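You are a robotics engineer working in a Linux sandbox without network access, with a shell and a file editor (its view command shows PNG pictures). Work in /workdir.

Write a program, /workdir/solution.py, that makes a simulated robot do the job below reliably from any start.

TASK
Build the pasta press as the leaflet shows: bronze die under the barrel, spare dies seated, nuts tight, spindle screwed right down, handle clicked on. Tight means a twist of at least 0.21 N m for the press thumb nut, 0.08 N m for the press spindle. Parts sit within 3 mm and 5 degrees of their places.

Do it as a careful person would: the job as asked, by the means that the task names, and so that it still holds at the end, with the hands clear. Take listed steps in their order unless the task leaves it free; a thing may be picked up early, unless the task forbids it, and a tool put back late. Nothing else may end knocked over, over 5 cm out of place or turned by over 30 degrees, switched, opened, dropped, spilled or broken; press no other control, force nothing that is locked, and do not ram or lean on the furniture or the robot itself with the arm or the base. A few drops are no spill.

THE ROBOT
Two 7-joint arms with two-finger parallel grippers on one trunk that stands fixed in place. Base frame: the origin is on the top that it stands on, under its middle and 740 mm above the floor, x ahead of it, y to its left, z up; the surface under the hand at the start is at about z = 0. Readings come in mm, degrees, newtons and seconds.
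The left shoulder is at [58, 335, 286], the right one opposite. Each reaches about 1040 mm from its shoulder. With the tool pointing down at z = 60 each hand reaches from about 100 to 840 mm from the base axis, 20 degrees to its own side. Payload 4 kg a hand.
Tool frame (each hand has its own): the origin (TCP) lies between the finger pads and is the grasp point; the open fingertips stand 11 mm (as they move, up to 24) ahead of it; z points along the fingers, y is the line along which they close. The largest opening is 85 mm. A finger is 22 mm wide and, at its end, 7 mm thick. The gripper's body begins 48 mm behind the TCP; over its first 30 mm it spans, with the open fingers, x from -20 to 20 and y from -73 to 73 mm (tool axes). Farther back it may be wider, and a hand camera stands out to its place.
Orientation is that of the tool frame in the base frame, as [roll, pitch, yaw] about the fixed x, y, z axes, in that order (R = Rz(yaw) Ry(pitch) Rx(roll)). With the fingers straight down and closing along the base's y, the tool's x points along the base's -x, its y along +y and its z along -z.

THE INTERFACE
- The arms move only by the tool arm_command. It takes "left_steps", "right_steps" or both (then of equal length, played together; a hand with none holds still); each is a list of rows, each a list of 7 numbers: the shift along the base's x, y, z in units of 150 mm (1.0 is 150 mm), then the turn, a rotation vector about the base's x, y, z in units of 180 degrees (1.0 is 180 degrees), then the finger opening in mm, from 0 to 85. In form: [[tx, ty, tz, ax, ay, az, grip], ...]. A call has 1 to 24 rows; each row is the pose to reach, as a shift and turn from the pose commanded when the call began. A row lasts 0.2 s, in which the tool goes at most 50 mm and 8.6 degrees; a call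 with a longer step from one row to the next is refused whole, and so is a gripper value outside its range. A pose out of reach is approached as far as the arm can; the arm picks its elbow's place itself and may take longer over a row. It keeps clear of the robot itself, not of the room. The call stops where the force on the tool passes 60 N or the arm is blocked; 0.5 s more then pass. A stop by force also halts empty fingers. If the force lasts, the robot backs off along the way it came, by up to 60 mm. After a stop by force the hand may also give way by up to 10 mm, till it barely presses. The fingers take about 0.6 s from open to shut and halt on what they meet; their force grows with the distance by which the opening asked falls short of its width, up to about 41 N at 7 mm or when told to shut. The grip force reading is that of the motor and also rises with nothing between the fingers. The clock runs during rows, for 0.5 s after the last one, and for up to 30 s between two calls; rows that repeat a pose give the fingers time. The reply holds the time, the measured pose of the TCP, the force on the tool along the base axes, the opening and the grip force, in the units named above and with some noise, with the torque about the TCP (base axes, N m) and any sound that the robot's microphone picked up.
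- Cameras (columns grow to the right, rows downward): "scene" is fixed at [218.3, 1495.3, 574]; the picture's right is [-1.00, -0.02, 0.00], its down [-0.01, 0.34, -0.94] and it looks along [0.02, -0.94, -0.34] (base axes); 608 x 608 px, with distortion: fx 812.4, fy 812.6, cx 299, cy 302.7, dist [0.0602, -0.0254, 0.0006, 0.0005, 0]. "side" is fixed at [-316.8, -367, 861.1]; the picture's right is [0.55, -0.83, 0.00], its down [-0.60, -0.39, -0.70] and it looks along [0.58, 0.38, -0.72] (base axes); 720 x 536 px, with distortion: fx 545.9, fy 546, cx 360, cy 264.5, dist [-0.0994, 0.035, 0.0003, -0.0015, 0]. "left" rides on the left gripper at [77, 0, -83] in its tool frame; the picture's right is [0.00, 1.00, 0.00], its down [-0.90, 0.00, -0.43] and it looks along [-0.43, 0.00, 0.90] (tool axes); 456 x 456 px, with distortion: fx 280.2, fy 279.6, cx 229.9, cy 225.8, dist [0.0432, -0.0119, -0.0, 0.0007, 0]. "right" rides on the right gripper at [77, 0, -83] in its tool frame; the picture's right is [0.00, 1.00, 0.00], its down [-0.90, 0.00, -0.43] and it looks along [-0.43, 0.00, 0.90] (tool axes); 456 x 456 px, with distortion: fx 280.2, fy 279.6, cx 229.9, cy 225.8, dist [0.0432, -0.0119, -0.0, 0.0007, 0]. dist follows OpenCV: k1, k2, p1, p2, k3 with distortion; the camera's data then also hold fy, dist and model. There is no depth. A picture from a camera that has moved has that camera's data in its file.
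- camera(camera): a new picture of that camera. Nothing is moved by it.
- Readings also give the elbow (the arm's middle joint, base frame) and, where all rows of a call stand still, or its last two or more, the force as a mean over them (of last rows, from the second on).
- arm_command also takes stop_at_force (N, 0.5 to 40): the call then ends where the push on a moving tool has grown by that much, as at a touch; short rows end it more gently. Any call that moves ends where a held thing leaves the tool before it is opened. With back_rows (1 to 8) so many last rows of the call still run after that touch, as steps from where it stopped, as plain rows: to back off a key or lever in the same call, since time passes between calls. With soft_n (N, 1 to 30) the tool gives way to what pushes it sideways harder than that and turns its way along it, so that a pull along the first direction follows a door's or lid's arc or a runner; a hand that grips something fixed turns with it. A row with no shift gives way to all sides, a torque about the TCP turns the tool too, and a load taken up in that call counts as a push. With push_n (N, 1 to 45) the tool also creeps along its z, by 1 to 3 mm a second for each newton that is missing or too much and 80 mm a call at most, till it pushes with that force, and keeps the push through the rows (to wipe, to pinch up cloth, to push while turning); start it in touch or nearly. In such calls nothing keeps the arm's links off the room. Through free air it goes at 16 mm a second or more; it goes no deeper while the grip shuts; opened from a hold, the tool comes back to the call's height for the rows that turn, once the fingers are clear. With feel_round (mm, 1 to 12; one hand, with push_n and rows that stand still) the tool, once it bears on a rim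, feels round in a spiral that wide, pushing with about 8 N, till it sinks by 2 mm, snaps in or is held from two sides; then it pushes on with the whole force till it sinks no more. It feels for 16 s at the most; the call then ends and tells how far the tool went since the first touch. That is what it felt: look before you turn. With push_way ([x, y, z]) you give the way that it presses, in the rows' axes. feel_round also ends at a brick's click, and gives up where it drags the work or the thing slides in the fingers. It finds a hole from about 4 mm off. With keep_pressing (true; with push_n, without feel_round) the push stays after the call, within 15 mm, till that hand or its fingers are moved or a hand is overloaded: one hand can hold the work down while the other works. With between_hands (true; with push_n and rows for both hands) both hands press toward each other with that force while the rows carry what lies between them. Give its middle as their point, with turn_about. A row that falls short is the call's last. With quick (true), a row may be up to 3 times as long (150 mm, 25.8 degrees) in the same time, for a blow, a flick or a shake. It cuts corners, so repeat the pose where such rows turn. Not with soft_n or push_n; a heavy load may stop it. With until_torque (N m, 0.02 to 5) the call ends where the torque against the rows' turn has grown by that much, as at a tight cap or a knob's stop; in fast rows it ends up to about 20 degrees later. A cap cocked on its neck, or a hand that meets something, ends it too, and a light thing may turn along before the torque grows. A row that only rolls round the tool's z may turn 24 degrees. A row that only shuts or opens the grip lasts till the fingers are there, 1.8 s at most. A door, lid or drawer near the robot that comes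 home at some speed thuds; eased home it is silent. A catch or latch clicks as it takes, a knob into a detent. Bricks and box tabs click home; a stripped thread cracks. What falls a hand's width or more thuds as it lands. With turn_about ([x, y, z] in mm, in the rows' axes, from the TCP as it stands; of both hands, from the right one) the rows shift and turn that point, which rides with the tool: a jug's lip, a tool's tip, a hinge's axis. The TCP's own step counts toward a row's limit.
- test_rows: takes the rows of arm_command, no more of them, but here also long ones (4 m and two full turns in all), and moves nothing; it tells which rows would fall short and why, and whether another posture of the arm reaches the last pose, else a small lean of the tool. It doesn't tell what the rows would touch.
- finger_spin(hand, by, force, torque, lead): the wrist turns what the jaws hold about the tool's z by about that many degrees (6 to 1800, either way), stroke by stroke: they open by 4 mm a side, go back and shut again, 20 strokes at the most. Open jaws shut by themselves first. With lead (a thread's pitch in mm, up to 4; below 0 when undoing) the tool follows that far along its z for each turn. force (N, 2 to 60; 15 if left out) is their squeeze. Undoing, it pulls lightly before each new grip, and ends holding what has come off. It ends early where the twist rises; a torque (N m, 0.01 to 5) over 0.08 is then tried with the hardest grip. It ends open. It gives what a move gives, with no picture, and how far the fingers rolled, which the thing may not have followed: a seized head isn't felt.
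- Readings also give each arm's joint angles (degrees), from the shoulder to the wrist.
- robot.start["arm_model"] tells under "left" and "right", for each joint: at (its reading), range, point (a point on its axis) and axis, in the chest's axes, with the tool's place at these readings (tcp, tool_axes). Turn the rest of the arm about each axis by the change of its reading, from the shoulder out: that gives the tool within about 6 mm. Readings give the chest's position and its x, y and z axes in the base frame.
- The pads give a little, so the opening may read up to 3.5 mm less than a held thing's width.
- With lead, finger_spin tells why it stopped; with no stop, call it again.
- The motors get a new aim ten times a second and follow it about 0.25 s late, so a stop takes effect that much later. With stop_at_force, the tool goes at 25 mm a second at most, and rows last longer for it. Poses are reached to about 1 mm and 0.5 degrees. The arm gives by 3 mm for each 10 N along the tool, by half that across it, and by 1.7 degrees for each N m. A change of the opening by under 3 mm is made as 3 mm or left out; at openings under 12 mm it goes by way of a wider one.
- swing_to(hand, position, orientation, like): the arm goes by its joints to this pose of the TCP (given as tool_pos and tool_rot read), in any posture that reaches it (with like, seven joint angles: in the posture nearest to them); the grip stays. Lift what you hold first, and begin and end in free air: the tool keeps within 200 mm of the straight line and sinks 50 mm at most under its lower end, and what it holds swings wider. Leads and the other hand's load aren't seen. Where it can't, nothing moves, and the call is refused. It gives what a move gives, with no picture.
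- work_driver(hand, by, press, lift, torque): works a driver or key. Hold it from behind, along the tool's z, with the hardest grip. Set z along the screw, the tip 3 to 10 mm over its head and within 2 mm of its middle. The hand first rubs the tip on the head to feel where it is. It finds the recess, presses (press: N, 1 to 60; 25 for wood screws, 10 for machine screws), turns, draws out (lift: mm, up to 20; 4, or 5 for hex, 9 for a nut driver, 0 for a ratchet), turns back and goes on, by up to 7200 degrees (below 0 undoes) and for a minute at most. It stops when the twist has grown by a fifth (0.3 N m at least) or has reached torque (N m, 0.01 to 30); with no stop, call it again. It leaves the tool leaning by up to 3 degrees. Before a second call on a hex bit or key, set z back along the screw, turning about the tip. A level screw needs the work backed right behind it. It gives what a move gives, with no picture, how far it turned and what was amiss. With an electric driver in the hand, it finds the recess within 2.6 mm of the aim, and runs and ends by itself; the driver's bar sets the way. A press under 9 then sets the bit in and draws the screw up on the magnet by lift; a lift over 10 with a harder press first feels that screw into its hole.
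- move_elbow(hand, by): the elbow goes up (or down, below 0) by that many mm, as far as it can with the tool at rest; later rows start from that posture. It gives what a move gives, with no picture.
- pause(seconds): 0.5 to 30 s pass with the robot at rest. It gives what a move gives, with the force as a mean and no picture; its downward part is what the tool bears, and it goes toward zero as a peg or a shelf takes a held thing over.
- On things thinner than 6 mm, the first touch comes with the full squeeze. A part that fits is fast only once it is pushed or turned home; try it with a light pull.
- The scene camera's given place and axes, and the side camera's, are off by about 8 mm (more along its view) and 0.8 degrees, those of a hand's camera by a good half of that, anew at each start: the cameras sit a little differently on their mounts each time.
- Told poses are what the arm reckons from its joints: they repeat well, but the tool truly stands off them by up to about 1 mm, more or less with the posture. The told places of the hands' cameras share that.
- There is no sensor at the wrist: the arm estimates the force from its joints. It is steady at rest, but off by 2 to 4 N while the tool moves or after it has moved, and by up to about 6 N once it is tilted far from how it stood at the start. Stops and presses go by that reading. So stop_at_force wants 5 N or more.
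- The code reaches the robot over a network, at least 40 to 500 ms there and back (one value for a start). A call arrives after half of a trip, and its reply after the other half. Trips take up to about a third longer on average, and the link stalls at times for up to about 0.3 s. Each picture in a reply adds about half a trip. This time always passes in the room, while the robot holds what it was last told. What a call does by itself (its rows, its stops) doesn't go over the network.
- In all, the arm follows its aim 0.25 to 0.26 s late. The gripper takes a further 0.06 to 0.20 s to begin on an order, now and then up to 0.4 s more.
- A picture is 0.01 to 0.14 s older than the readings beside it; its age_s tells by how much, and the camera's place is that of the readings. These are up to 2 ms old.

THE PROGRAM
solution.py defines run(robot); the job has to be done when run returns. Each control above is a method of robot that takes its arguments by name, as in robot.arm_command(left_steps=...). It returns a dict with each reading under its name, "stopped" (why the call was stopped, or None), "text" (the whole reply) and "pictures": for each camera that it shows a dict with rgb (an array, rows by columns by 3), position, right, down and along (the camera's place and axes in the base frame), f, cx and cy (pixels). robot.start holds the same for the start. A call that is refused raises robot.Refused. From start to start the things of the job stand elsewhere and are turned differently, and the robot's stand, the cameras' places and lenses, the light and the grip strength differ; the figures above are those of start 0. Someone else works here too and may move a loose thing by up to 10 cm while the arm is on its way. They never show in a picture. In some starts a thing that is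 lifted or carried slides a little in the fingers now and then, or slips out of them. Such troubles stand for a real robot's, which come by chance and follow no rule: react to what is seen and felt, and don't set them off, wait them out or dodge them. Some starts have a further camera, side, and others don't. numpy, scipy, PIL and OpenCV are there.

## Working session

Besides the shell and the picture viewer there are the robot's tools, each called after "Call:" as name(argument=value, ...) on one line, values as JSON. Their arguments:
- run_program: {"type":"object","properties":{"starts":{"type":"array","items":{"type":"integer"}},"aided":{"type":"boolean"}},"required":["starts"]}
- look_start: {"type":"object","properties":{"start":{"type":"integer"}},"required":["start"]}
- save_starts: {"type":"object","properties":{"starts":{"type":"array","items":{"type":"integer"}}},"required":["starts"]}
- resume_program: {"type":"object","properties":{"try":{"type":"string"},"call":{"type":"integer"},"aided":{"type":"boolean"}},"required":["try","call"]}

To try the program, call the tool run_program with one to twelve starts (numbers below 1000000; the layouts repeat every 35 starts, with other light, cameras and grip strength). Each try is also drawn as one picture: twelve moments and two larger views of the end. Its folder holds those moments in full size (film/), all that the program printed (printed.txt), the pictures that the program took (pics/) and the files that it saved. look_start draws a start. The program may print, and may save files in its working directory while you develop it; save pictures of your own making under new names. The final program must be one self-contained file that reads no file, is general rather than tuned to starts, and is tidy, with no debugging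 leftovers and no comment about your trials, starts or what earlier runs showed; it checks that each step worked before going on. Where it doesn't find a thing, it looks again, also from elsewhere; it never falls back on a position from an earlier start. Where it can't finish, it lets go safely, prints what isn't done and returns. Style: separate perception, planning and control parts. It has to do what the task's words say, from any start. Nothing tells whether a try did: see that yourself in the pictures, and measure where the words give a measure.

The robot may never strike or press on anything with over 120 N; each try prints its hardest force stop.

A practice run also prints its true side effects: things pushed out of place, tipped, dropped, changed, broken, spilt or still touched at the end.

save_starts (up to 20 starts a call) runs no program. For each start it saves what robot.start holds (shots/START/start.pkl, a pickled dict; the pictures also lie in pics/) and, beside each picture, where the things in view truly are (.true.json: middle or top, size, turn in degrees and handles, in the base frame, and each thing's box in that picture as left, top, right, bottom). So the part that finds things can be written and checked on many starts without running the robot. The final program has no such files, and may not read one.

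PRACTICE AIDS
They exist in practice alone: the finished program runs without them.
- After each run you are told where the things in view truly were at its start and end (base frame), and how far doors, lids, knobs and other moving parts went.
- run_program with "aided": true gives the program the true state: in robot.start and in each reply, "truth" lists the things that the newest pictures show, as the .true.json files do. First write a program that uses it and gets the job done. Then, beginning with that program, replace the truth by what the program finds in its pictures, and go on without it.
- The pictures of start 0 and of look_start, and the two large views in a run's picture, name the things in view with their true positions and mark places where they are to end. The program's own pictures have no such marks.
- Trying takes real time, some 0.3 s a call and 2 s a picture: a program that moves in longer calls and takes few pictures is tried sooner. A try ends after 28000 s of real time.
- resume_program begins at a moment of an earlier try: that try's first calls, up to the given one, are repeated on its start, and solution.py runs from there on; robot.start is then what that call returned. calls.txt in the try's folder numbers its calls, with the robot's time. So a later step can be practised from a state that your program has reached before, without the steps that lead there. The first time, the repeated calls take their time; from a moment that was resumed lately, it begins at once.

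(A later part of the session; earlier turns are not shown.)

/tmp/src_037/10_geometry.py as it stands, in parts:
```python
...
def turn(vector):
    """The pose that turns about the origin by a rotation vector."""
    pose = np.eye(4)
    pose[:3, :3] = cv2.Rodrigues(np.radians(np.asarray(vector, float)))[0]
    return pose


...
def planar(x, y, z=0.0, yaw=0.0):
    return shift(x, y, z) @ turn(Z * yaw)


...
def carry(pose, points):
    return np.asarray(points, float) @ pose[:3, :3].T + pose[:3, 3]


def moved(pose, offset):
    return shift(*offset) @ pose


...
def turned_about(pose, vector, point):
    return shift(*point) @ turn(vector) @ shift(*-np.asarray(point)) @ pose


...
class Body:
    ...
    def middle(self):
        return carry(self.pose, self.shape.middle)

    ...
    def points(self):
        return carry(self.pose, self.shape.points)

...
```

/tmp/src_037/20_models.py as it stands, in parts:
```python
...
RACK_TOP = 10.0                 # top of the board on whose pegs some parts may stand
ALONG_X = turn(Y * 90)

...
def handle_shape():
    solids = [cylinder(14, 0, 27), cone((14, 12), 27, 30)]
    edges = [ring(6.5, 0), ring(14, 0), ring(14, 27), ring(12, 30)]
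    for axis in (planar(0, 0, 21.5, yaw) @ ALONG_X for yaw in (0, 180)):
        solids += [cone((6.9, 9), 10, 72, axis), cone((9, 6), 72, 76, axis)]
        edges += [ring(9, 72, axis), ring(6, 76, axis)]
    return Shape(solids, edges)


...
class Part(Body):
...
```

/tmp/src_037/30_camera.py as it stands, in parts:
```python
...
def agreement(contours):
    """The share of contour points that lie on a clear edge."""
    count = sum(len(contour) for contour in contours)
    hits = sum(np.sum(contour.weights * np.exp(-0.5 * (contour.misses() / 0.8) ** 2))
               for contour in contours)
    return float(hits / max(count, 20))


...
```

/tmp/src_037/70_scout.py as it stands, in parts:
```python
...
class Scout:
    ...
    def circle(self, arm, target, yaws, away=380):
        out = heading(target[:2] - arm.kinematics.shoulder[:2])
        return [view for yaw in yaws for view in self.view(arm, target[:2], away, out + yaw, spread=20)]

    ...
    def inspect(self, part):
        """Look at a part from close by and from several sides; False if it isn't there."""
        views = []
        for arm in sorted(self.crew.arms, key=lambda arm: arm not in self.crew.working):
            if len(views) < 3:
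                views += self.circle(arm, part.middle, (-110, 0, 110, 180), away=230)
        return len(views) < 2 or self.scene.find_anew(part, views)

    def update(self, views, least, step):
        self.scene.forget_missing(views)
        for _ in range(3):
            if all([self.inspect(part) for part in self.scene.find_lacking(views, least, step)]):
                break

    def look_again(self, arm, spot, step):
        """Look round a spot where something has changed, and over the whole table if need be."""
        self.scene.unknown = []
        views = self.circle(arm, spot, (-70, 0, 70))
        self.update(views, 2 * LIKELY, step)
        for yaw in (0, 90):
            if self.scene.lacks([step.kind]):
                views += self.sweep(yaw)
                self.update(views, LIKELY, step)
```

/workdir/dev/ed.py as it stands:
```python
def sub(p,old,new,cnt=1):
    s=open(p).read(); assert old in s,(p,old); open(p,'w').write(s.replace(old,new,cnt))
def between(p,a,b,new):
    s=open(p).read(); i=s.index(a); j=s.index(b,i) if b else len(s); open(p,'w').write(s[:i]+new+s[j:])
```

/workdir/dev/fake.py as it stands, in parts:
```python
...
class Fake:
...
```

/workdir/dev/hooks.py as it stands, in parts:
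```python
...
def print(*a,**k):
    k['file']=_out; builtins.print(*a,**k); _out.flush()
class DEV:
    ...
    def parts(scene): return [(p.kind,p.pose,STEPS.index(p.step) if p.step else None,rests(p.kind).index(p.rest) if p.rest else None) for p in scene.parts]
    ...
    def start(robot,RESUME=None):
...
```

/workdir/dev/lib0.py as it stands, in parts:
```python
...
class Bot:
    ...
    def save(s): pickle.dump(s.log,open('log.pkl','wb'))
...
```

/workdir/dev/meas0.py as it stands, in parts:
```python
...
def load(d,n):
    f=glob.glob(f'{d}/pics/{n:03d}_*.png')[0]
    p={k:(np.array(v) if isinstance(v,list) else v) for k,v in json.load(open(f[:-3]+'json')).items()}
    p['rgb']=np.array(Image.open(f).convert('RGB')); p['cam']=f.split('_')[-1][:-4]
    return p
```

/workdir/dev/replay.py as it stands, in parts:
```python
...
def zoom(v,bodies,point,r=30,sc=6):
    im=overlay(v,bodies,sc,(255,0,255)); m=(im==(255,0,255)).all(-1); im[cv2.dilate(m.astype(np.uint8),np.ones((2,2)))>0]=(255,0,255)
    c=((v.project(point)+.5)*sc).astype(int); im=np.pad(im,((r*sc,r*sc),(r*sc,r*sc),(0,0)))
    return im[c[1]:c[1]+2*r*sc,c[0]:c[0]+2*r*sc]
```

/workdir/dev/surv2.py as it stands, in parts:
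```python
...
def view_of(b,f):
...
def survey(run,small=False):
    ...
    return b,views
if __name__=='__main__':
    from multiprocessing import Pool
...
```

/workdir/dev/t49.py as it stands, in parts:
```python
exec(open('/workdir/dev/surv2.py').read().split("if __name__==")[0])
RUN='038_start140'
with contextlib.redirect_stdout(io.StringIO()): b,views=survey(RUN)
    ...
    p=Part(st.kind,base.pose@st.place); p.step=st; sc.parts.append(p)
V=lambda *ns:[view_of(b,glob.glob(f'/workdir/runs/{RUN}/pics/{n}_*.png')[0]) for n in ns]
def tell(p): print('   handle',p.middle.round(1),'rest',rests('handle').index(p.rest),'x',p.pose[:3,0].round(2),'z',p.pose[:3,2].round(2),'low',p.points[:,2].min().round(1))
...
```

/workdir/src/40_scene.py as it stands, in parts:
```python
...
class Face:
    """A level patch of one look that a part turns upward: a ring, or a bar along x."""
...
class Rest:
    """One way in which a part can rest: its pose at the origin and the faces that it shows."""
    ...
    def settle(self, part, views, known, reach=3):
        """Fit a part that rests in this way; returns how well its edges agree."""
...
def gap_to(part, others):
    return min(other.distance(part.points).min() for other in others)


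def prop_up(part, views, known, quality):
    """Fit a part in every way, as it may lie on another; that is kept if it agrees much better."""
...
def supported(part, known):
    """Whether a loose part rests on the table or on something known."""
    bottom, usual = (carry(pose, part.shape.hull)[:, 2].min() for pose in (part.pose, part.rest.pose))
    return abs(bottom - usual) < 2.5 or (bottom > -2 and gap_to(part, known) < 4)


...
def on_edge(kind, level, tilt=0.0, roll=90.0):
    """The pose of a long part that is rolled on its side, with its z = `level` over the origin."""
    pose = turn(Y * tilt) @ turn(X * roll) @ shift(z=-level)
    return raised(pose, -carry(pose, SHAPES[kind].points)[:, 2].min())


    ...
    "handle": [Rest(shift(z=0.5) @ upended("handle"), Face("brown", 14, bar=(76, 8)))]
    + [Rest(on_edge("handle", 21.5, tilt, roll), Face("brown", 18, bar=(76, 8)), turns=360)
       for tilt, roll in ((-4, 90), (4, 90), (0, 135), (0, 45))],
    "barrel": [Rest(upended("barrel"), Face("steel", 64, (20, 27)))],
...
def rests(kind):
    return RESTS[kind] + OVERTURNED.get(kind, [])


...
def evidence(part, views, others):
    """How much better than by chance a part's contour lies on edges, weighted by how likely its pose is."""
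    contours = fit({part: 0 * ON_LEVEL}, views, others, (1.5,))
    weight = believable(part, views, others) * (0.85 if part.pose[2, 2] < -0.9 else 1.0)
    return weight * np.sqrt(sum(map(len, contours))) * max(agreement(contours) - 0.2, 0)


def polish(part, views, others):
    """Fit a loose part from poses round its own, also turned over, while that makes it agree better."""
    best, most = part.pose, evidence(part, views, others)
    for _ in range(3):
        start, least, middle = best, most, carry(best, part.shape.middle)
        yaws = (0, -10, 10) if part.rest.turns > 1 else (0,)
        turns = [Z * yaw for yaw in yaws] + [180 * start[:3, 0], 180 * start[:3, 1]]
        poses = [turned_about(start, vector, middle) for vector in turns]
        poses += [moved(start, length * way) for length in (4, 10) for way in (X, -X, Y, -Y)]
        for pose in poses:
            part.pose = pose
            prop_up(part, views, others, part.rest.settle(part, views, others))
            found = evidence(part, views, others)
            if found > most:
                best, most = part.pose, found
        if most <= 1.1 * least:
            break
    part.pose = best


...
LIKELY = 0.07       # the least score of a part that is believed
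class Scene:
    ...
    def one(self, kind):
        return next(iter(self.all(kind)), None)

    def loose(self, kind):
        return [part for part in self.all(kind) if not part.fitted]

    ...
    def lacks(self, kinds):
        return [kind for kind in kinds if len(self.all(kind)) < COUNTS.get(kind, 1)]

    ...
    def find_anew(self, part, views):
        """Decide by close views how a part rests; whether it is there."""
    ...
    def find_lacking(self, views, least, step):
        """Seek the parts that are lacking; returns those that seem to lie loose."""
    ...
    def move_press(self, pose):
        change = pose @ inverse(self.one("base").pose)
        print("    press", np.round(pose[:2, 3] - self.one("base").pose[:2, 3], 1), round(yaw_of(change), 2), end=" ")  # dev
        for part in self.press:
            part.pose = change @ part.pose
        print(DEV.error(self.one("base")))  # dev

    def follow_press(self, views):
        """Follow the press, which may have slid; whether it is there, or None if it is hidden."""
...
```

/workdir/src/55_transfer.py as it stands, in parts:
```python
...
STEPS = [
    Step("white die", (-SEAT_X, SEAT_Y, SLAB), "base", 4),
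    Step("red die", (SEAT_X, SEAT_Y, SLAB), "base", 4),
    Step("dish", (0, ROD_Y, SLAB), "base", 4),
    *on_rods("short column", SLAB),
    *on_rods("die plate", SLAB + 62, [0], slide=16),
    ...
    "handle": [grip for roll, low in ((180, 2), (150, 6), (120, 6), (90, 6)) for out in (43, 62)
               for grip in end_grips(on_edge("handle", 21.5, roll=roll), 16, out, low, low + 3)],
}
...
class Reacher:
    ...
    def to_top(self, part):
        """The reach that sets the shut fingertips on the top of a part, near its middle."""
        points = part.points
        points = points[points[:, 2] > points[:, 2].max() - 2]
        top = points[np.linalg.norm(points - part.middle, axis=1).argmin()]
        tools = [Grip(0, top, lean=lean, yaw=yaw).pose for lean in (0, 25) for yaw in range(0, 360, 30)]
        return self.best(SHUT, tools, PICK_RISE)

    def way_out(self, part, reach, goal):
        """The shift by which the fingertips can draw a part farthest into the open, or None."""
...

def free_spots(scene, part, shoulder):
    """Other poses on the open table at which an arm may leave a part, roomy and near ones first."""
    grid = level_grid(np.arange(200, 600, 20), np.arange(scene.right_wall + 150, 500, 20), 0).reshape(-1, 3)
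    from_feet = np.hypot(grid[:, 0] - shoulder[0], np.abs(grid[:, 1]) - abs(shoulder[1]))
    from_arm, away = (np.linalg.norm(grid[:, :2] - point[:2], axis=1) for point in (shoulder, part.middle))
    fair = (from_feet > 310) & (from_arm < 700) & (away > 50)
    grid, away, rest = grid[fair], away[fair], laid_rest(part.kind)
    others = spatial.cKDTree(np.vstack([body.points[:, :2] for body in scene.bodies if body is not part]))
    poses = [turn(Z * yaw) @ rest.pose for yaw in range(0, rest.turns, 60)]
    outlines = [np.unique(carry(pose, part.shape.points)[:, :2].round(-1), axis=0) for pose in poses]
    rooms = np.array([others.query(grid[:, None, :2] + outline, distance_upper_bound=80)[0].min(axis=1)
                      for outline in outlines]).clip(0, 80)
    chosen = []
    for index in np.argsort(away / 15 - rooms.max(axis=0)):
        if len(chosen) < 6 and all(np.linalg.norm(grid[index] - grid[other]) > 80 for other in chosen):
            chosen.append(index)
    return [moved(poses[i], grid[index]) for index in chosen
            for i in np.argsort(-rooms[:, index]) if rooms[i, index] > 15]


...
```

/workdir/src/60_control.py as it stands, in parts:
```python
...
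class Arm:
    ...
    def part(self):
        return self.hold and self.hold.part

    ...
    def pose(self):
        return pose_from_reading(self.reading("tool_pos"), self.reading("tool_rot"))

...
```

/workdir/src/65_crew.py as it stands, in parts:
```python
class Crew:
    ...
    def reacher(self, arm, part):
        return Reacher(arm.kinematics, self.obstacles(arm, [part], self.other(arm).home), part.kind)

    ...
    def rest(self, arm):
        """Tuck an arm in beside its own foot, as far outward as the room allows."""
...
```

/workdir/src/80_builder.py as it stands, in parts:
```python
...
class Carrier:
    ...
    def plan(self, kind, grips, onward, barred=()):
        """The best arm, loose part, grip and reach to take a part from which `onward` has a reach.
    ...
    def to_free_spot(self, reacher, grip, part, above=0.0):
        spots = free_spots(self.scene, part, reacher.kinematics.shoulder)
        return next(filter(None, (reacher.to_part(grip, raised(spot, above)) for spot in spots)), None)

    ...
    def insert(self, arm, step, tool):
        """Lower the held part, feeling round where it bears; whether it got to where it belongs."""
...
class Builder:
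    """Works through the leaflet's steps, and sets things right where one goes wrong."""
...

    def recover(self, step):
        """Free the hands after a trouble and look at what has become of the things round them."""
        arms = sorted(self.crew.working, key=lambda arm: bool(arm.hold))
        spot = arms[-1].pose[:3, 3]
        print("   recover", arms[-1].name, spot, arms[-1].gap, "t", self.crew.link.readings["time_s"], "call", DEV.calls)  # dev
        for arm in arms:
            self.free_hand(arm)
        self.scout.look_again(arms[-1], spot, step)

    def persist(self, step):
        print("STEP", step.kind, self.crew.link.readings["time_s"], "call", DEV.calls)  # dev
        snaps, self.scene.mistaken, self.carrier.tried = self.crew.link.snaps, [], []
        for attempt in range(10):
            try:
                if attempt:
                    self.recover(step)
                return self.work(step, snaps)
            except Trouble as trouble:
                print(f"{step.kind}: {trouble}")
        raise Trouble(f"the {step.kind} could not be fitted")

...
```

```bash
cd /workdir; cat > dev/s140.py <<'EOF'
exec(open('/workdir/dev/surv2.py').read().split("if __name__==")[0])
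RUN='038_start140'; C='/tmp/s140.pkl'
if not os.path.exists(C):
    with contextlib.redirect_stdout(io.StringIO()): b,views=survey(RUN)
    pickle.dump(([(a.mount.correction,a.mount.wood) for a in b.crew.arms],b.scene.one('base').pose,b.scene.one('leaflet').pose,b.scene.right_wall,b.scene.far_wall),open(C,'wb'))
M,bp,lp,rw,fw=pickle.load(open(C,'rb'))
b=Builder(Fake(140)); DEV.crew=b.crew; sc=b.scene; sc.right_wall,sc.far_wall=rw,fw
for a,m in zip(b.crew.arms,M): a.mount.correction,a.mount.wood=m
base=Part('base',bp); sc.parts=[base,Part('leaflet',lp)]
for st in STEPS[:-1]:
    p=Part(st.kind,base.pose@st.place); p.step=st; sc.parts.append(p)
V=lambda *ns:[view_of(b,glob.glob(f'/workdir/runs/{RUN}/pics/{n}_*.png')[0]) for n in ns]
def tell(p): print('   handle',p.middle.round(1),'rest',rests('handle').index(p.rest),'x',p.pose[:3,0].round(2),'z',p.pose[:3,2].round(2),'low',p.points[:,2].min().round(1))
SETS=(((883,886,889),(892,896,900,903)),((918,921,924),(927,930,933,936)),((951,954,957),(960,963,966,969)),((984,987,990),(993,996,999,1002)))
EOF
cat > dev/t50.py <<'EOF'
exec(open('/workdir/dev/s140.py').read())
import time
far,near=SETS[1]; sc.follow_press(V(*far)); vs=V(*near)
for roll in range(100,181,10):
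  for tilt in (-5,0,5):
    t=time.time()
    p=Part('handle',planar(337,162,0,187.5)@on_edge('handle',21.5,tilt,roll)); p.rest=rests('handle')[4]
    q=p.rest.settle(p,vs,sc.parts); e=evidence(p,vs,sc.parts); q2=prop_up(p,vs,sc.parts,q)
    print(roll,tilt,round(q,2),round(e,1),round(q2,2),round(evidence(p,vs,sc.parts),1),round(time.time()-t,1),end=''); tell(p)
EOF
time python3 dev/t50.py
```

```text
    q 0.5 3700    press [-0.3  1.2] -0.23 
100 -5 0.26 1.7 0.39 5.6 0.6   handle [337.7 155.3  18.3] rest 4 x [-0.99 -0.12 -0.07] z [-0.08  0.93 -0.37] low 0.9
100 0 0.3 3.1 0.39 5.7 0.5   handle [338.1 155.2  17.7] rest 4 x [-0.99 -0.12 -0.07] z [-0.09  0.95 -0.29] low 0.9
100 5 0.39 5.5 0.39 5.5 0.5   handle [337.8 154.8  16.3] rest 4 x [-0.99 -0.12 -0.09] z [-0.1   0.98 -0.17] low 0.0
110 -5 0.27 2.3 0.4 5.9 0.6   handle [337.8 155.6  18.9] rest 4 x [-0.99 -0.12 -0.07] z [-0.07  0.88 -0.46] low 1.0
110 0 0.31 3.3 0.39 5.9 0.5   handle [337.9 155.6  18.8] rest 4 x [-0.99 -0.12 -0.07] z [-0.07  0.89 -0.45] low 0.9
110 5 0.39 5.5 0.39 5.5 0.7   handle [337.6 155.1  17.4] rest 4 x [-0.99 -0.12 -0.09] z [-0.08  0.94 -0.34] low 0.0
120 -5 0.28 2.5 0.4 6.1 0.8   handle [338.3 155.9  19.4] rest 4 x [-0.99 -0.12 -0.06] z [-0.07  0.85 -0.52] low 1.2
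120 0 0.32 3.7 0.32 3.7 0.6   handle [338.  156.2  18.1] rest 4 x [-0.99 -0.13  0.  ] z [-0.11  0.86 -0.5 ] low 0.0
120 5 0.39 5.9 0.39 5.9 0.5   handle [337.6 155.6  18.3] rest 4 x [-0.99 -0.12 -0.09] z [-0.06  0.87 -0.5 ] low 0.0
130 -5 0.29 2.6 0.29 2.6 0.5   handle [338.2 157.6  19.4] rest 4 x [-0.99 -0.13  0.09] z [-0.15  0.75 -0.64] low 0.0
130 0 0.32 3.7 0.4 6.2 0.6   handle [338.  157.   20.7] rest 4 x [-0.99 -0.12 -0.07] z [-0.03  0.67 -0.74] low 1.5
130 5 0.38 5.6 0.38 5.6 0.5   handle [337.5 156.3  19.4] rest 4 x [-0.99 -0.12 -0.09] z [-0.04  0.77 -0.64] low 0.0
140 -5 0.32 3.6 0.56 10.7 0.5   handle [337.5 158.4  21. ] rest 4 x [-0.99 -0.12 -0.07] z [ 0.01  0.45 -0.89] low 1.2
140 0 0.35 4.5 0.56 10.7 0.5   handle [337.6 158.4  21. ] rest 4 x [-0.99 -0.12 -0.07] z [ 0.01  0.45 -0.89] low 1.0
140 5 0.4 6.2 0.56 10.6 0.5   handle [337.6 158.4  21.1] rest 4 x [-0.99 -0.12 -0.07] z [ 0.01  0.45 -0.89] low 1.2
150 -5 0.33 3.9 0.56 10.7 0.5   handle [337.5 158.4  21. ] rest 4 x [-0.99 -0.12 -0.07] z [ 0.01  0.45 -0.89] low 1.1
150 0 0.43 7.0 0.56 10.7 0.5   handle [337.6 158.4  21. ] rest 4 x [-0.99 -0.12 -0.07] z [ 0.01  0.45 -0.89] low 1.0
150 5 0.5 9.0 0.5 9.0 0.4   handle [337.5 158.4  20.7] rest 4 x [-0.99 -0.11 -0.09] z [ 0.02  0.51 -0.86] low 0.0
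160 -5 0.28 1.9 0.56 10.7 0.5   handle [337.6 158.4  21. ] rest 4 x [-0.99 -0.12 -0.07] z [ 0.01  0.45 -0.89] low 1.1
160 0 0.34 3.5 0.56 10.8 0.5   handle [337.6 158.4  21. ] rest 4 x [-0.99 -0.12 -0.07] z [ 0.01  0.45 -0.89] low 1.0
160 5 0.46 6.5 0.56 10.7 0.4   handle [337.6 158.4  21. ] rest 4 x [-0.99 -0.12 -0.07] z [ 0.01  0.45 -0.89] low 1.0
170 -5 0.28 1.9 0.43 5.8 0.5   handle [337.8 160.4  22.5] rest 4 x [-0.99 -0.12 -0.06] z [ 0.04  0.17 -0.99] low 3.2
170 0 0.32 2.9 0.43 5.8 0.5   handle [337.3 160.3  22.4] rest 4 x [-0.99 -0.12 -0.06] z [ 0.04  0.17 -0.98] low 2.5
170 5 0.41 5.4 0.41 5.4 0.6   handle [336.8 160.1  21.5] rest 4 x [-0.99 -0.12 -0.09] z [ 0.06  0.18 -0.98] low 0.0
180 -5 0.27 1.7 0.42 5.6 0.6   handle [337.3 161.8  22.4] rest 4 x [-0.99 -0.12 -0.06] z [ 0.07 -0.07 -1.  ] low 2.8
180 0 0.28 2.1 0.41 5.3 0.6   handle [336.9 161.2  22.3] rest 4 x [-0.99 -0.12 -0.07] z [ 0.07  0.02 -1.  ] low 2.3
180 5 0.4 5.1 0.4 5.1 0.5   handle [336.5 161.1  21.2] rest 4 x [-0.99 -0.12 -0.09] z [ 0.09  0.01 -1.  ] low 0.0
real	0m27.856s
user	0m27.793s
sys	0m0.352s
```

```bash
cd /workdir; cat > /tmp/e2.py <<'EOF'
import sys; sys.path.insert(0,'/workdir/dev')
from ed import *
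p='/workdir/src/20_models.py'
sub(p,'''ALONG_X = turn(Y * 90)''','''HANDLE_ARMS = 21.5              # level of the handle's round arms in its frame
ALONG_X = turn(Y * 90)''')
sub(p,'planar(0, 0, 21.5, yaw)','planar(0, 0, HANDLE_ARMS, yaw)')
p='/workdir/src/40_scene.py'
sub(p,'''    + [Rest(on_edge("handle", 21.5, tilt, roll), Face("brown", 18, bar=(76, 8)), turns=360)
       for tilt, roll in ((-4, 90), (4, 90), (0, 135), (0, 45))],''','''    + [Rest(on_edge("handle", HANDLE_ARMS, tilt, roll), Face("brown", 18, bar=(76, 8)), turns=360)
       for tilt, roll in ((-4, 90), (4, 90), (0, 135))],''')
sub(p,'''        for pose in poses:
            part.pose = pose
            prop_up(''','''        if part.kind == "handle":
            poses += [turned_about(start, roll * start[:3, 0], carry(start, HANDLE_ARMS * Z))
                      for roll in (-60, -40, -20, 20, 40, 60)]
        for pose in poses:
            part.pose = pose
            prop_up(''')
p='/workdir/src/55_transfer.py'
sub(p,'on_edge("handle", 21.5, roll=roll)','on_edge("handle", HANDLE_ARMS, roll=roll)')
EOF
python3 /tmp/e2.py; cat > dev/t51.py <<'EOF'
exec(open('/workdir/dev/s140.py').read())
import time
out=[]
for far,near in [SETS[int(a)] for a in sys.argv[1:]]:
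    t=time.time()
    sc.parts=[p for p in sc.parts if p.kind!='handle']; vs=V(*far); sc.follow_press(vs)
    (p,)=sc.find_lacking(vs,LIKELY,STEPS[-1]); tell(p); vs=V(*near); sc.find_anew(p,vs); p=sc.one('handle'); tell(p); print('time',time.time()-t)
    pickle.dump((base.pose,p.pose,rests('handle').index(p.rest)),open('/tmp/h140_%d.pkl'%far[0],'wb'))
    Image.fromarray(np.hstack([zoom(v,[p],p.middle,95,2) for v in vs])).save('/tmp/h140_%d.png'%far[0])
EOF
(python3 dev/t51.py 0 1 > /tmp/o1.txt 2>&1 &  python3 dev/t51.py 2 3 > /tmp/o2.txt 2>&1; wait); cat /tmp/o1.txt /tmp/o2.txt; python3 -c "
import numpy as np,glob
from PIL import Image
Image.fromarray(np.vstack([np.array(Image.open(f)) for f in ('/tmp/h140_918.png','/tmp/h140_984.png')])).save('/workdir/view/a.png')"
```

```text
    q 0.55 3003    press [-0.9  1.4] -0.07 
    fitted handle 0.0 0 [0. 0.] -0.0  None
    found [('handle', array([355., 166.,  16.]), 0.39, '')] lacks []
   handle [354.7 165.6  15.5] rest 1 x [0.99 0.14 0.  ] z [ 0. -0. -1.] low 0.5
    anew [(1, 2, 10.5), (1, 2, 10.5), (1, 2, 10.5)] [355. 166.  17.] 
   handle [355.2 165.8  17.2] rest 1 x [0.99 0.13 0.  ] z [-0.    0.02 -1.  ] low 1.9
time 106.24668097496033
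    q 0.5 3697    press [ 0.6 -0.1] -0.16 
    fitted handle 0.0 0 [0. 0.] -0.0  None
    found [('handle', array([336., 168.,  14.]), 0.28, '')] lacks []
   handle [336.4 168.2  14. ] rest 2 x [0.99 0.13 0.07] z [ 0.13 -0.99  0.  ] low 0.0
    anew [(2, 1, 6.8), (4, 1, 7.0), (1, 1, 10.8)] [338. 158.  21.] 
   handle [337.6 158.4  21. ] rest 1 x [0.99 0.12 0.07] z [ 0.01  0.45 -0.89] low 1.0
time 114.14292311668396
    q 0.49 3753    press [-0.3  1. ] -0.21 
    fitted handle 0.0 0 [0. 0.] 0.0  None
    found [('handle', array([338., 163.,  16.]), 0.42, '')] lacks []
   handle [338.3 163.3  15.5] rest 1 x [0.98 0.22 0.  ] z [ 0. -0. -1.] low 0.5
    anew [(1, 0, 9.5), (1, 0, 9.5), (1, 1, 10.7)] [339. 163.  17.] 
   handle [338.6 163.1  16.7] rest 1 x [0.98 0.22 0.01] z [ 0.    0.02 -1.  ] low 1.2
time 78.32993865013123
    q 0.48 3642    press [-0.   0.2] -0.07 
    fitted handle 0.0 0 [0. 0.] 0.0  None
    found [('handle', array([337., 158.,  21.]), 0.41, '')] lacks []
   handle [336.8 157.5  21.3] rest 4 x [-0.98 -0.18 -0.08] z [-0.05  0.62 -0.78] low 1.6
    anew [(4, 1, 9.7), (4, 1, 9.8), (2, 2, 6.2)] [337. 158.  21.] 
   handle [337.  157.8  20.8] rest 4 x [-0.98 -0.17 -0.09] z [-0.03  0.62 -0.78] low 0.5
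time 84.02629852294922
```

View /workdir/view/a.png

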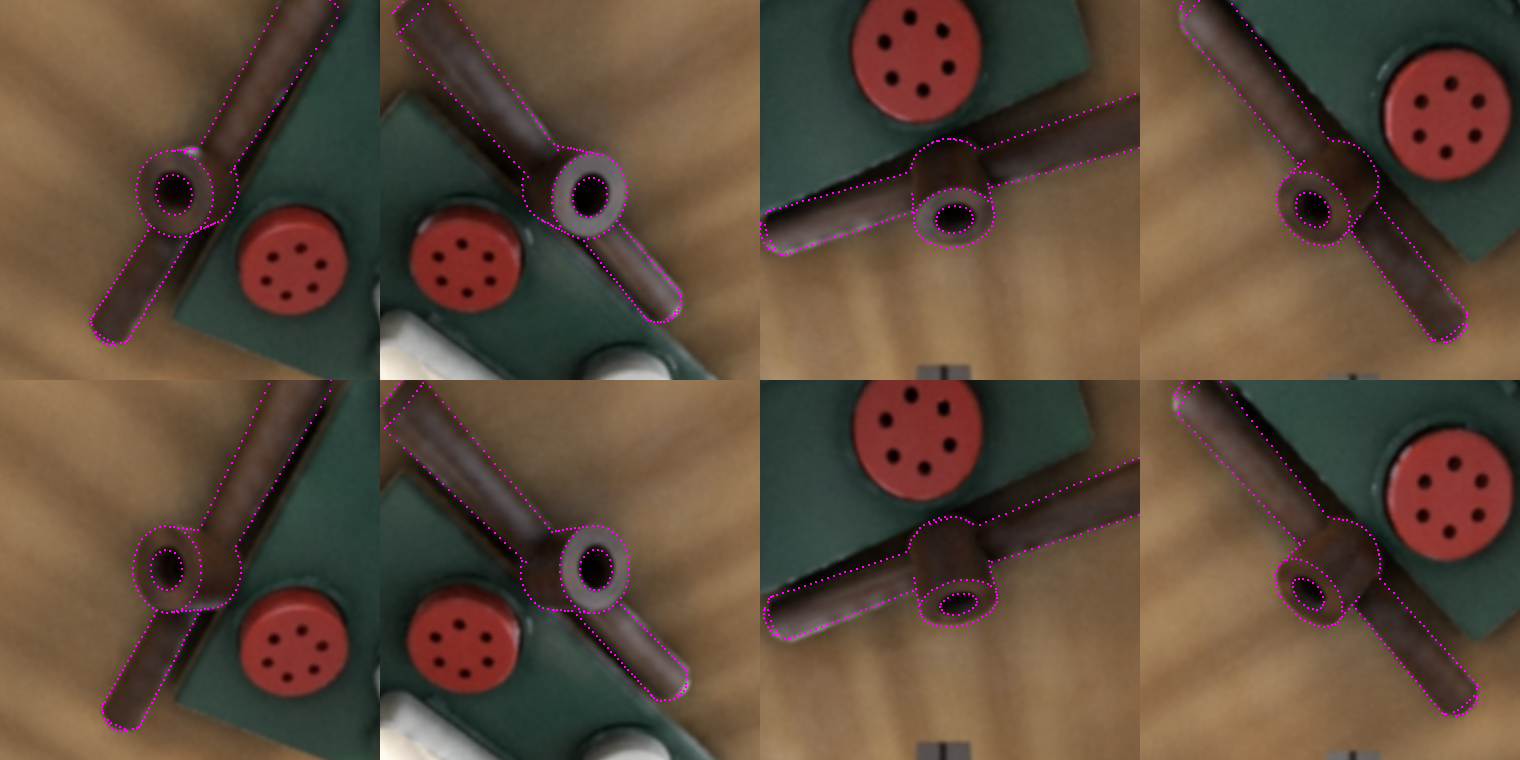

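```bash
cd /workdir; cat > /tmp/e3.py <<'EOF'
import sys; sys.path.insert(0,'/workdir/dev')
from ed import *
p='/workdir/src/40_scene.py'
between(p,'def prop_up(','def supported(','''def prop_up(part, views, known, quality):
    """Fit a part in every way if it may rock or lie on another; that is kept if it agrees much better."""
    level, rocks = part.pose, part.kind == "handle" and part.pose[2, 2] < 0.95
    if rocks or gap_to(part, known) < 15:
        fit({part: EVERY_WAY}, views, known, (6, 4, 3))
        propped = agreement(fit({part: EVERY_WAY}, views, known, (3, 2, 1.5)))
        bottom = part.points[:, 2].min()
        if propped > quality + 0.08 and bottom > -2 and ((rocks and bottom < 2.5) or gap_to(part, known) < 4):
            return propped
    part.pose = level
    return quality


''')
EOF
python3 /tmp/e3.py; cat > dev/t52.py <<'EOF'
exec(open('/workdir/dev/s140.py').read())
import time
c=b.carrier
for a in b.crew.arms: b.crew.rest(a)
for far,near in [SETS[int(a)] for a in sys.argv[1:]]:
    bp,pp,r=pickle.load(open('/tmp/h140_%d.pkl'%far[0],'rb'))
    sc.parts=[p for p in sc.parts if p.kind!='handle']; sc.move_press(bp); p=Part('handle',pp); p.rest=rests('handle')[r]; sc.parts.append(p); tell(p)
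    for name,grips,onward in (('shift',GRIPS['handle']+SHIFTING_GRIPS['handle'],c.to_free_spot),('turn',TURNING_GRIPS['handle'],c.to_other_hand)):
        t=time.time(); pl=c.plan('handle',grips,onward); print(name,pl and (pl[0].name,pl[2].pose[:3,3].round(),pl[3].tool[:3,3].round(),pl[3].tool[:3,2].round(2),pl[3].tool[:3,1].round(2)),round(time.time()-t))
    for arm in b.crew.arms:
        R=b.crew.reacher(arm,p); spots=free_spots(sc,p,arm.kinematics.shoulder); reach=R.to_top(p)
        print('draw',arm.name,spots[0][:3,3],reach and (reach.tool[:3,3].round(),reach.tool[:3,2].round(2),R.way_out(p,reach,spots[0][:3,3])))
EOF
(python3 dev/t52.py 0 1 > /tmp/o1.txt 2>&1 &  python3 dev/t52.py 2 3 > /tmp/o2.txt 2>&1; wait); cat /tmp/o1.txt /tmp/o2.txt
```

```text
    press [-0.9  1.4] -0.07 
   handle [355.2 165.8  17.2] rest 1 x [0.99 0.13 0.  ] z [-0.    0.02 -1.  ] low 1.9
shift None 0
  plan left 35.1 cost 0.0 [ 25.  28.   0. 114.   2.  38. -34.]
turn ('left', array([62.,  0.,  4.]), array([417., 174.,  28.]), array([-0.  ,  0.02, -1.  ]), array([ 0.13, -0.99, -0.02])) 1
draw left [400.  83.   0.] (array([364., 160.,  54.]), array([-0.37,  0.21, -0.91]), array([ 22.5       , -38.97114317,   0.        ]))
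draw right [400.  83.   0.] (array([355., 165.,  56.]), array([ 0.,  0., -1.]), array([ 22.5       , -38.97114317,   0.        ]))
    press [ 0.6 -0.1] -0.16 
   handle [337.6 158.4  21. ] rest 1 x [0.99 0.12 0.07] z [ 0.01  0.45 -0.89] low 1.0
shift None 0
  plan left 33.1 cost 2.3 [ 14.  44.   0.  89. -13.  76. -13.]
turn ('left', array([-76.,  10.,   4.]), array([411., 171.,  41.]), array([-0.5 , -0.11, -0.86]), array([ 0.11, -0.99,  0.06])) 2
draw left [340.  63.   0.] (array([338., 157.,  61.]), array([-0.37,  0.21, -0.91]), array([  7.814168  , -44.31634889,   0.        ]))
draw right [340.  63.   0.] (array([329., 162.,  63.]), array([ 0.,  0., -1.]), array([  7.814168  , -44.31634889,   0.        ]))
    press [-0.3  1. ] -0.21 
   handle [338.6 163.1  16.7] rest 1 x [0.98 0.22 0.01] z [ 0.    0.02 -1.  ] low 1.2
shift None 0
turn None 2
draw left [340.  63.   0.] (array([347., 158.,  53.]), array([-0.37,  0.21, -0.91]), array([  7.814168  , -44.31634889,   0.        ]))
draw right [340.  63.   0.] (array([339., 163.,  56.]), array([ 0.,  0., -1.]), array([  7.814168  , -44.31634889,   0.        ]))
    press [-0.   0.2] -0.07 
   handle [337.  157.8  20.8] rest 4 x [-0.98 -0.17 -0.09] z [-0.03  0.62 -0.78] low 0.5
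shift None 0
  plan left 33.0 cost 1.2 [ 24.  35.   0. 101.  -1.  60. -35.]
turn ('left', array([-69.,   9.,   5.]), array([404., 170.,  40.]), array([-0.24,  0.09, -0.97]), array([ 0.18, -0.97, -0.14])) 2
draw left [340.  63.   0.] (array([338., 152.,  61.]), array([-0.37,  0.21, -0.91]), array([  7.814168  , -44.31634889,   0.        ]))
draw right [340.  63.   0.] (array([329., 157.,  64.]), array([ 0.,  0., -1.]), array([  7.814168  , -44.31634889,   0.        ]))
```

```bash
cd /workdir; cat > /tmp/e4.py <<'EOF'
import sys; sys.path.insert(0,'/workdir/dev')
from ed import *
p='/workdir/src/70_scout.py'
between(p,'    def look_again(','        for yaw in (0, 90):\n            if self.scene.lacks([step.kind])','''    def look_again(self, arm, spot, step, closely):
        """Look round a spot where something has changed, and over the whole table if need be.

        A close look also puts in doubt how the step's parts rest, though they seem not to have moved.
        """
        self.scene.unknown = []
        doubted = self.scene.loose(step.kind) if closely else []
        views = self.circle(arm, spot, (-70, 0, 70))
        self.update(views, 2 * LIKELY, step)
        for part in doubted:
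            if part in self.scene.parts:
                self.inspect(part)
''')
p='/workdir/src/80_builder.py'
sub(p,'def recover(self, step):','def recover(self, step, closely):')
sub(p,'self.scout.look_again(arms[-1], spot, step)','self.scout.look_again(arms[-1], spot, step, closely)')
sub(p,'''        for attempt in range(10):
            try:
                if attempt:
                    self.recover(step)''','''        for attempt in range(16):
            try:
                if attempt:
                    self.recover(step, closely=attempt > 1)''')
EOF
python3 /tmp/e4.py; cat dev/fuzz.py; cat dev/t47.py; cat dev/fuzz1.py
```

```text
# dry planning on shuffled layouts: python3 dev/fuzz.py LO HI
src=open('/workdir/dev/dry3.py').read(); exec(src[:src.rindex("def one(r)")])
RUNS=open('/workdir/dev/scenes.txt').read().split()[:37]
_surveyed=surveyed
def surveyed(name):
    seed=int(name); rng=np.random.default_rng(seed); b=_surveyed(RUNS[seed%len(RUNS)]); sc=b.scene
    robot=[TRUNK]+[a.bodies()[0] for a in b.crew.arms]
    for p in [sc.one('base')]*(rng.random()<.6)+[p for p in sc.parts if p.kind in LOOSE_KINDS and p.points[:,2].min()<5]:
        old=p.pose
        for _ in range(30):
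            d=carry(turn(Z*rng.uniform(0,360)),X*rng.uniform(0,100)); p.pose=old
            p.pose=moved(turned_about(old,Z*rng.uniform(-1,1)*(30 if p.kind=='base' else 180),p.middle),d); P=p.points
            if P[:,0].min()>0 and P[:,0].max()<620 and P[:,1].min()>sc.right_wall+110 and P[:,1].max()<sc.right_wall+1150 and gap_to(p,[o for o in sc.parts if o is not p]+robot)>22 and (p.kind!='base' or 195<p.middle[0]<380): break
        else: p.pose=old
    return b
def one(r):
    try: dry(str(r))
    except Exception as e:
        import traceback; print(r,'CRASH',traceback.format_exc()[-600:],flush=True)
if __name__=='__main__':
    from multiprocessing import Pool
    a=sys.argv[1:]
    with Pool(2,maxtasksperchild=4) as P: P.map(one,range(int(a[0]),int(a[2])) if a[1:2]==['-'] else a,1)
src=open('/workdir/dev/fuzz.py').read(); exec(src[:src.rindex("def one(r)")])
def planview(b,k=.6):
    im=np.zeros((int(850*k),int(1600*k),3),np.uint8)+30
    P=lambda x,y:(int((800-y)*k),int((780-x)*k))
    for body in b.scene.bodies+[TRUNK]+[q for a in b.crew.arms for q in a.bodies()]:
        for p in body.points[np.argsort(body.points[:,2])]:
            c=int(min(255,80+p[2])); cv2.circle(im,P(*p[:2]),0 if p[2]>300 else 1,(c,c,120) if hasattr(body,'kind') else (90,90,c),-1)
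        if hasattr(body,'kind') and not body.fitted: cv2.putText(im,body.kind,P(*body.middle[:2]),0,.4,(255,120,120),1)
    cv2.line(im,P(0,b.scene.right_wall),P(800,b.scene.right_wall),(255,255,255))
    return im
def until(name):
    b=surveyed(name); b.scout.survey=lambda:None
    with contextlib.redirect_stdout(io.StringIO()) as s:
        for st in STEPS:
            try: b.work(st,0)
            except Trouble as e:
                if 'as it lay' in str(e): b.persist(st); continue
                print('TROUBLE',st.kind,e); break
    print(*s.getvalue().splitlines()[-5:],sep='\n')
    for a in b.crew.arms: print(a.name,a.pose[:3,3].round(),a.joints.round(),a.lift,a in b.crew.working)
    print('base',b.scene.one('base').middle.round(),yaw_of(b.scene.one('base').pose))
    return b,st
if __name__=='__main__':
    Image.fromarray(np.vstack([planview(until(n)[0]) for n in sys.argv[1:]])).save('/workdir/view/a.png')
# dry planning on shuffled layouts: python3 dev/fuzz.py LO HI
src=open('/workdir/dev/dry3.py').read(); exec(src[:src.rindex("def one(r)")])
RUNS=open('/workdir/dev/scenes.txt').read().split()[:37]
_surveyed=surveyed
def surveyed(name):
    seed=int(name); rng=np.random.default_rng(seed); b=_surveyed(RUNS[seed%len(RUNS)]); sc=b.scene
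    robot=[TRUNK]+[a.bodies()[0] for a in b.crew.arms]
    for p in [sc.one('base')]*(rng.random()<.6)+[p for p in sc.parts if p.kind in LOOSE_KINDS and p.points[:,2].min()<5]:
        old=p.pose
        for _ in range(30):
            d=carry(turn(Z*rng.uniform(0,360)),X*rng.uniform(0,100)); p.pose=old
            p.pose=moved(turned_about(old,Z*rng.uniform(-1,1)*(30 if p.kind=='base' else 180),p.middle),d); P=p.points
            if P[:,0].min()>0 and P[:,0].max()<620 and P[:,1].min()>sc.right_wall+110 and P[:,1].max()<sc.right_wall+1150 and gap_to(p,[o for o in sc.parts if o is not p]+robot)>22 and (p.kind!='base' or 195<p.middle[0]<380): break
        else: p.pose=old
    return b
def one(r):
    try: dry(str(r))
    except Exception as e:
        import traceback; print(r,'CRASH',traceback.format_exc()[-600:],flush=True)
if __name__=='__main__':
    from multiprocessing import Pool
    a=sys.argv[1:]
    with Pool(1,maxtasksperchild=4) as P: P.map(one,range(int(a[0]),int(a[2])) if a[1:2]==['-'] else a,1)
```

```bash
cd /workdir; cat dev/dry3.py | head -60; timeout 560 python3 dev/t47.py 151 163 185
```

```text
# the builder's own planning and routing on surveyed scenes, with sight and touch stubbed out
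exec(open('/workdir/dev/dry2.py').read().split("def one(r)")[0])
Scene.confirm=lambda *a:True; Hold.follow=lambda *a:True; presence=lambda *a:None
def _init(s,part,tool,view,others): s.part,s.pose=part,inverse(tool)@part.pose
Hold.__init__=_init
_grip=Arm.grip
def _g(s,o):
    _grip(s,o)
Arm.gap=property(lambda s: s.grasp.width if getattr(s,'opening',1)==0 and s.grasp else float(s.reading('finger_gap')))
Arm.settle=lambda s,goal,within=0: s.move(goal)
def _ins(s,arm,step,tool): arm.move(raised(tool,step.slide+step.proud)); return True
Carrier.insert=_ins; Scout.look_again=lambda *a:None; DEV.save=staticmethod(lambda *a:None)
NOTES=[]
def _screw(s,part,*a):
    st=part.step; arm,stroke,tool=s.hover(part,*((GRIPS[part.kind][0],STROKES) if st.fastening.pitch else (SHUT,(0,)))); s.crew.withdraw(arm)
    part.pose=raised(part.pose,-st.proud)
    if 0<stroke<120: NOTES.append(f'[{stroke}]')
Fastener.screw=Fastener.click=_screw
def note(cls,name,text):
    old=getattr(cls,name)
    def new(s,*a,**k):
        t=text(s,*a); r=old(s,*a,**k)
        if r is not False: NOTES.append(t)
        return r
    setattr(cls,name,new)
note(Carrier,'put_down',lambda s,arm:arm.part.kind.replace(' ','_')); note(Carrier,'draw_out',lambda s,k:'DRAW'); note(Crew,'make_room',lambda s,p:'^'); note(Carrier,'hand_over',lambda s,k:'HANDOVER')
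def dry(run,quiet=True):
    NOTES.clear(); b=surveyed(run); t=time.time(); b.scout.survey=lambda:None
    with contextlib.redirect_stdout(io.StringIO() if quiet else sys.stdout) as s:
        try: b.build()
        except Trouble as e: print('Stopped:',e)
        b.finish()
    print(run,'%.0fs'%(time.time()-t),*NOTES,[l for l in s.getvalue().splitlines() if not l.startswith((' ','STEP','The pasta'))][:4] if quiet else '',flush=True)
    return b
def one(r): dry(r)
if __name__=='__main__':
    from multiprocessing import Pool
    with Pool(2) as P: P.map(one,sys.argv[1:],1)
  plan right 33.3 cost 2.7 [56. 52.  0. 71. 29. 87. 39.]
  plan left 32.7 cost 1.3 [-30.  28.   0. 121.  14.  48.  22.]
  plan left 36.6 cost 0.0 [  2.  28.   0. 115.   3.  36. -65.]
  plan left 36.6 cost 0.0 [ -6.  33.   0. 106.  -2.  43. 128.]
TROUBLE die plate no hand can take the die plate to its place
left [452. 323.  99.] [  2.  28.  -0. 115.   3.  37. -65.] 75.0 True
right [ 284. -375.  330.] [-12. -11.   0. 112.  -0.  79.   2.] 0.0 False
base [220. 193. 110.] -5.701363287249315
  plan left 35.0 cost 1.0 [92. 39.  0. 95.  1. 61.  4.]
  plan left 35.0 cost 1.0 [-31.  31.   0. 111.   0.  53.   1.]
  plan left 36.5 cost 1.0 [-19.  31.   0. 112.   1.  52.   3.]
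TROUBLE white die no hand can take the white die to its place
left [344. 500. 103.] [-31.  31.   0. 111.   0.  54.   1.] 75.0 True
right [ 285. -375.  330.] [-12. -11.   0. 112.   0.  79.   2.] 0.0 False
base [211. 139. 110.] -98.57341028460493
  plan right 32.6 cost 2.7 [44. 53.  0. 70. 28. 87. 37.]
  plan left 34.1 cost 1.3 [-28.  31.   0. 115.  -7.  54. -11.]
  plan left 35.8 cost 0.0 [-28.  27.   0. 118.   2.  33. -33.]
  plan left 35.8 cost 0.0 [-22.  30.   0. 112.  -2.  40. 144.]
TROUBLE die plate no hand can take the die plate to its place
left [392. 513.  99.] [-28.  26.  -0. 118.   2.  34. -33.] 75.0 True
right [ 289. -375.  330.] [-11. -10.   0. 111.   0.  79.   1.] 0.0 False
base [243. 228. 110.] 5.021161046471907
```

View /workdir/view/a.png

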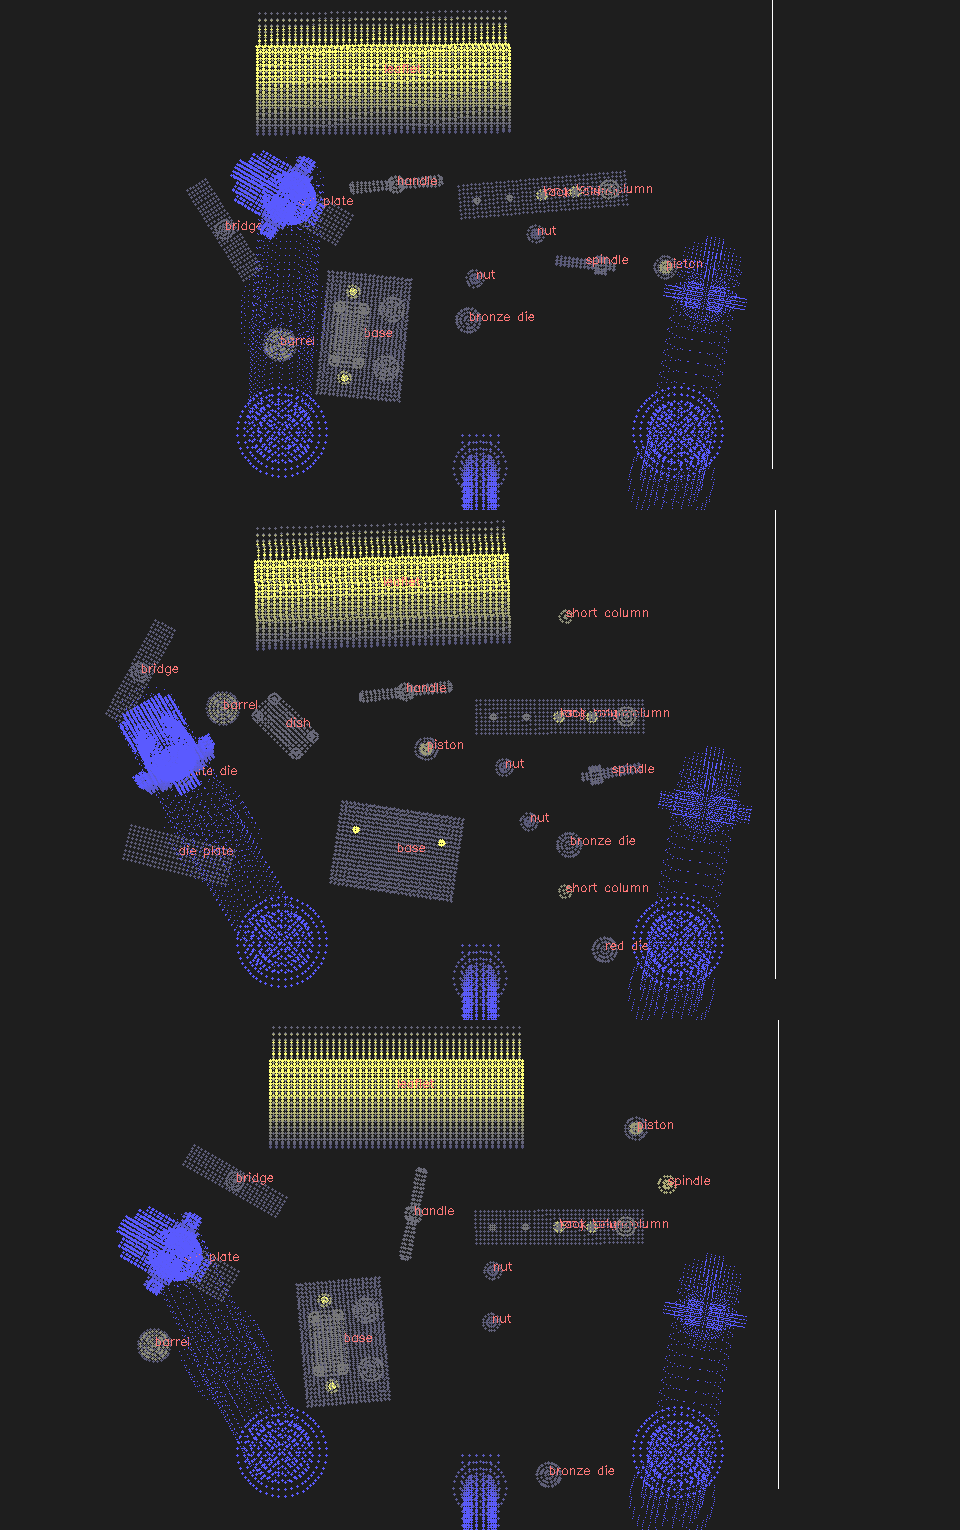

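```bash
cd /workdir; cat > /tmp/e5.py <<'EOF'
import sys; sys.path.insert(0,'/workdir/dev')
from ed import *
p='/workdir/src/55_transfer.py'
sub(p,'''def free_spots(scene, part, shoulder):
    """Other poses on the open table at which an arm may leave a part, roomy and near ones first."""''','''def free_spots(scene, part, *shoulders):
    """Other poses for a part on the open table, in reach of these shoulders; roomy and near ones first."""''')
sub(p,'''    from_feet = np.hypot(grid[:, 0] - shoulder[0], np.abs(grid[:, 1]) - abs(shoulder[1]))
    from_arm, away = (np.linalg.norm(grid[:, :2] - point[:2], axis=1) for point in (shoulder, part.middle))
    fair = (from_feet > 310) & (from_arm < 700) & (away > 50)''','''    from_feet = np.hypot(grid[:, 0] - shoulders[0][0], np.abs(grid[:, 1]) - abs(shoulders[0][1]))
    away, *from_arms = (np.linalg.norm(grid[:, :2] - point[:2], axis=1) for point in (part.middle, *shoulders))
    fair = (from_feet > 310) & (np.max(from_arms, axis=0) < 700) & (away > 50)''')
p='/workdir/src/80_builder.py'
sub(p,'''        spots = free_spots(self.scene, part, reacher.kinematics.shoulder)
        return next(''','''        """The reach to a free spot; after repeated picks, one where either hand can go on is preferred."""
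        spots = free_spots(self.scene, part, reacher.kinematics.shoulder)
        if len(self.tried) > 1:
            spots = free_spots(self.scene, part, *(arm.kinematics.shoulder for arm in self.crew.arms)) + spots
        return next(''')
EOF
python3 /tmp/e5.py; timeout 560 python3 dev/fuzz.py 151 163 185
```

```text
163 42s white_die ^ white_die red_die die_plate []
151 62s dish dish ^ die_plate die_plate ['nut: no hand has room to fasten the nut', 'nut: no hand has room to fasten the nut', 'nut: no hand has room to fasten the nut', 'nut: no hand has room to fasten the nut']
185 71s dish ^ die_plate die_plate bronze_die ['nut: no hand has room to fasten the nut', 'nut: no hand has room to fasten the nut', 'nut: no hand has room to fasten the nut', 'nut: no hand has room to fasten the nut']
```

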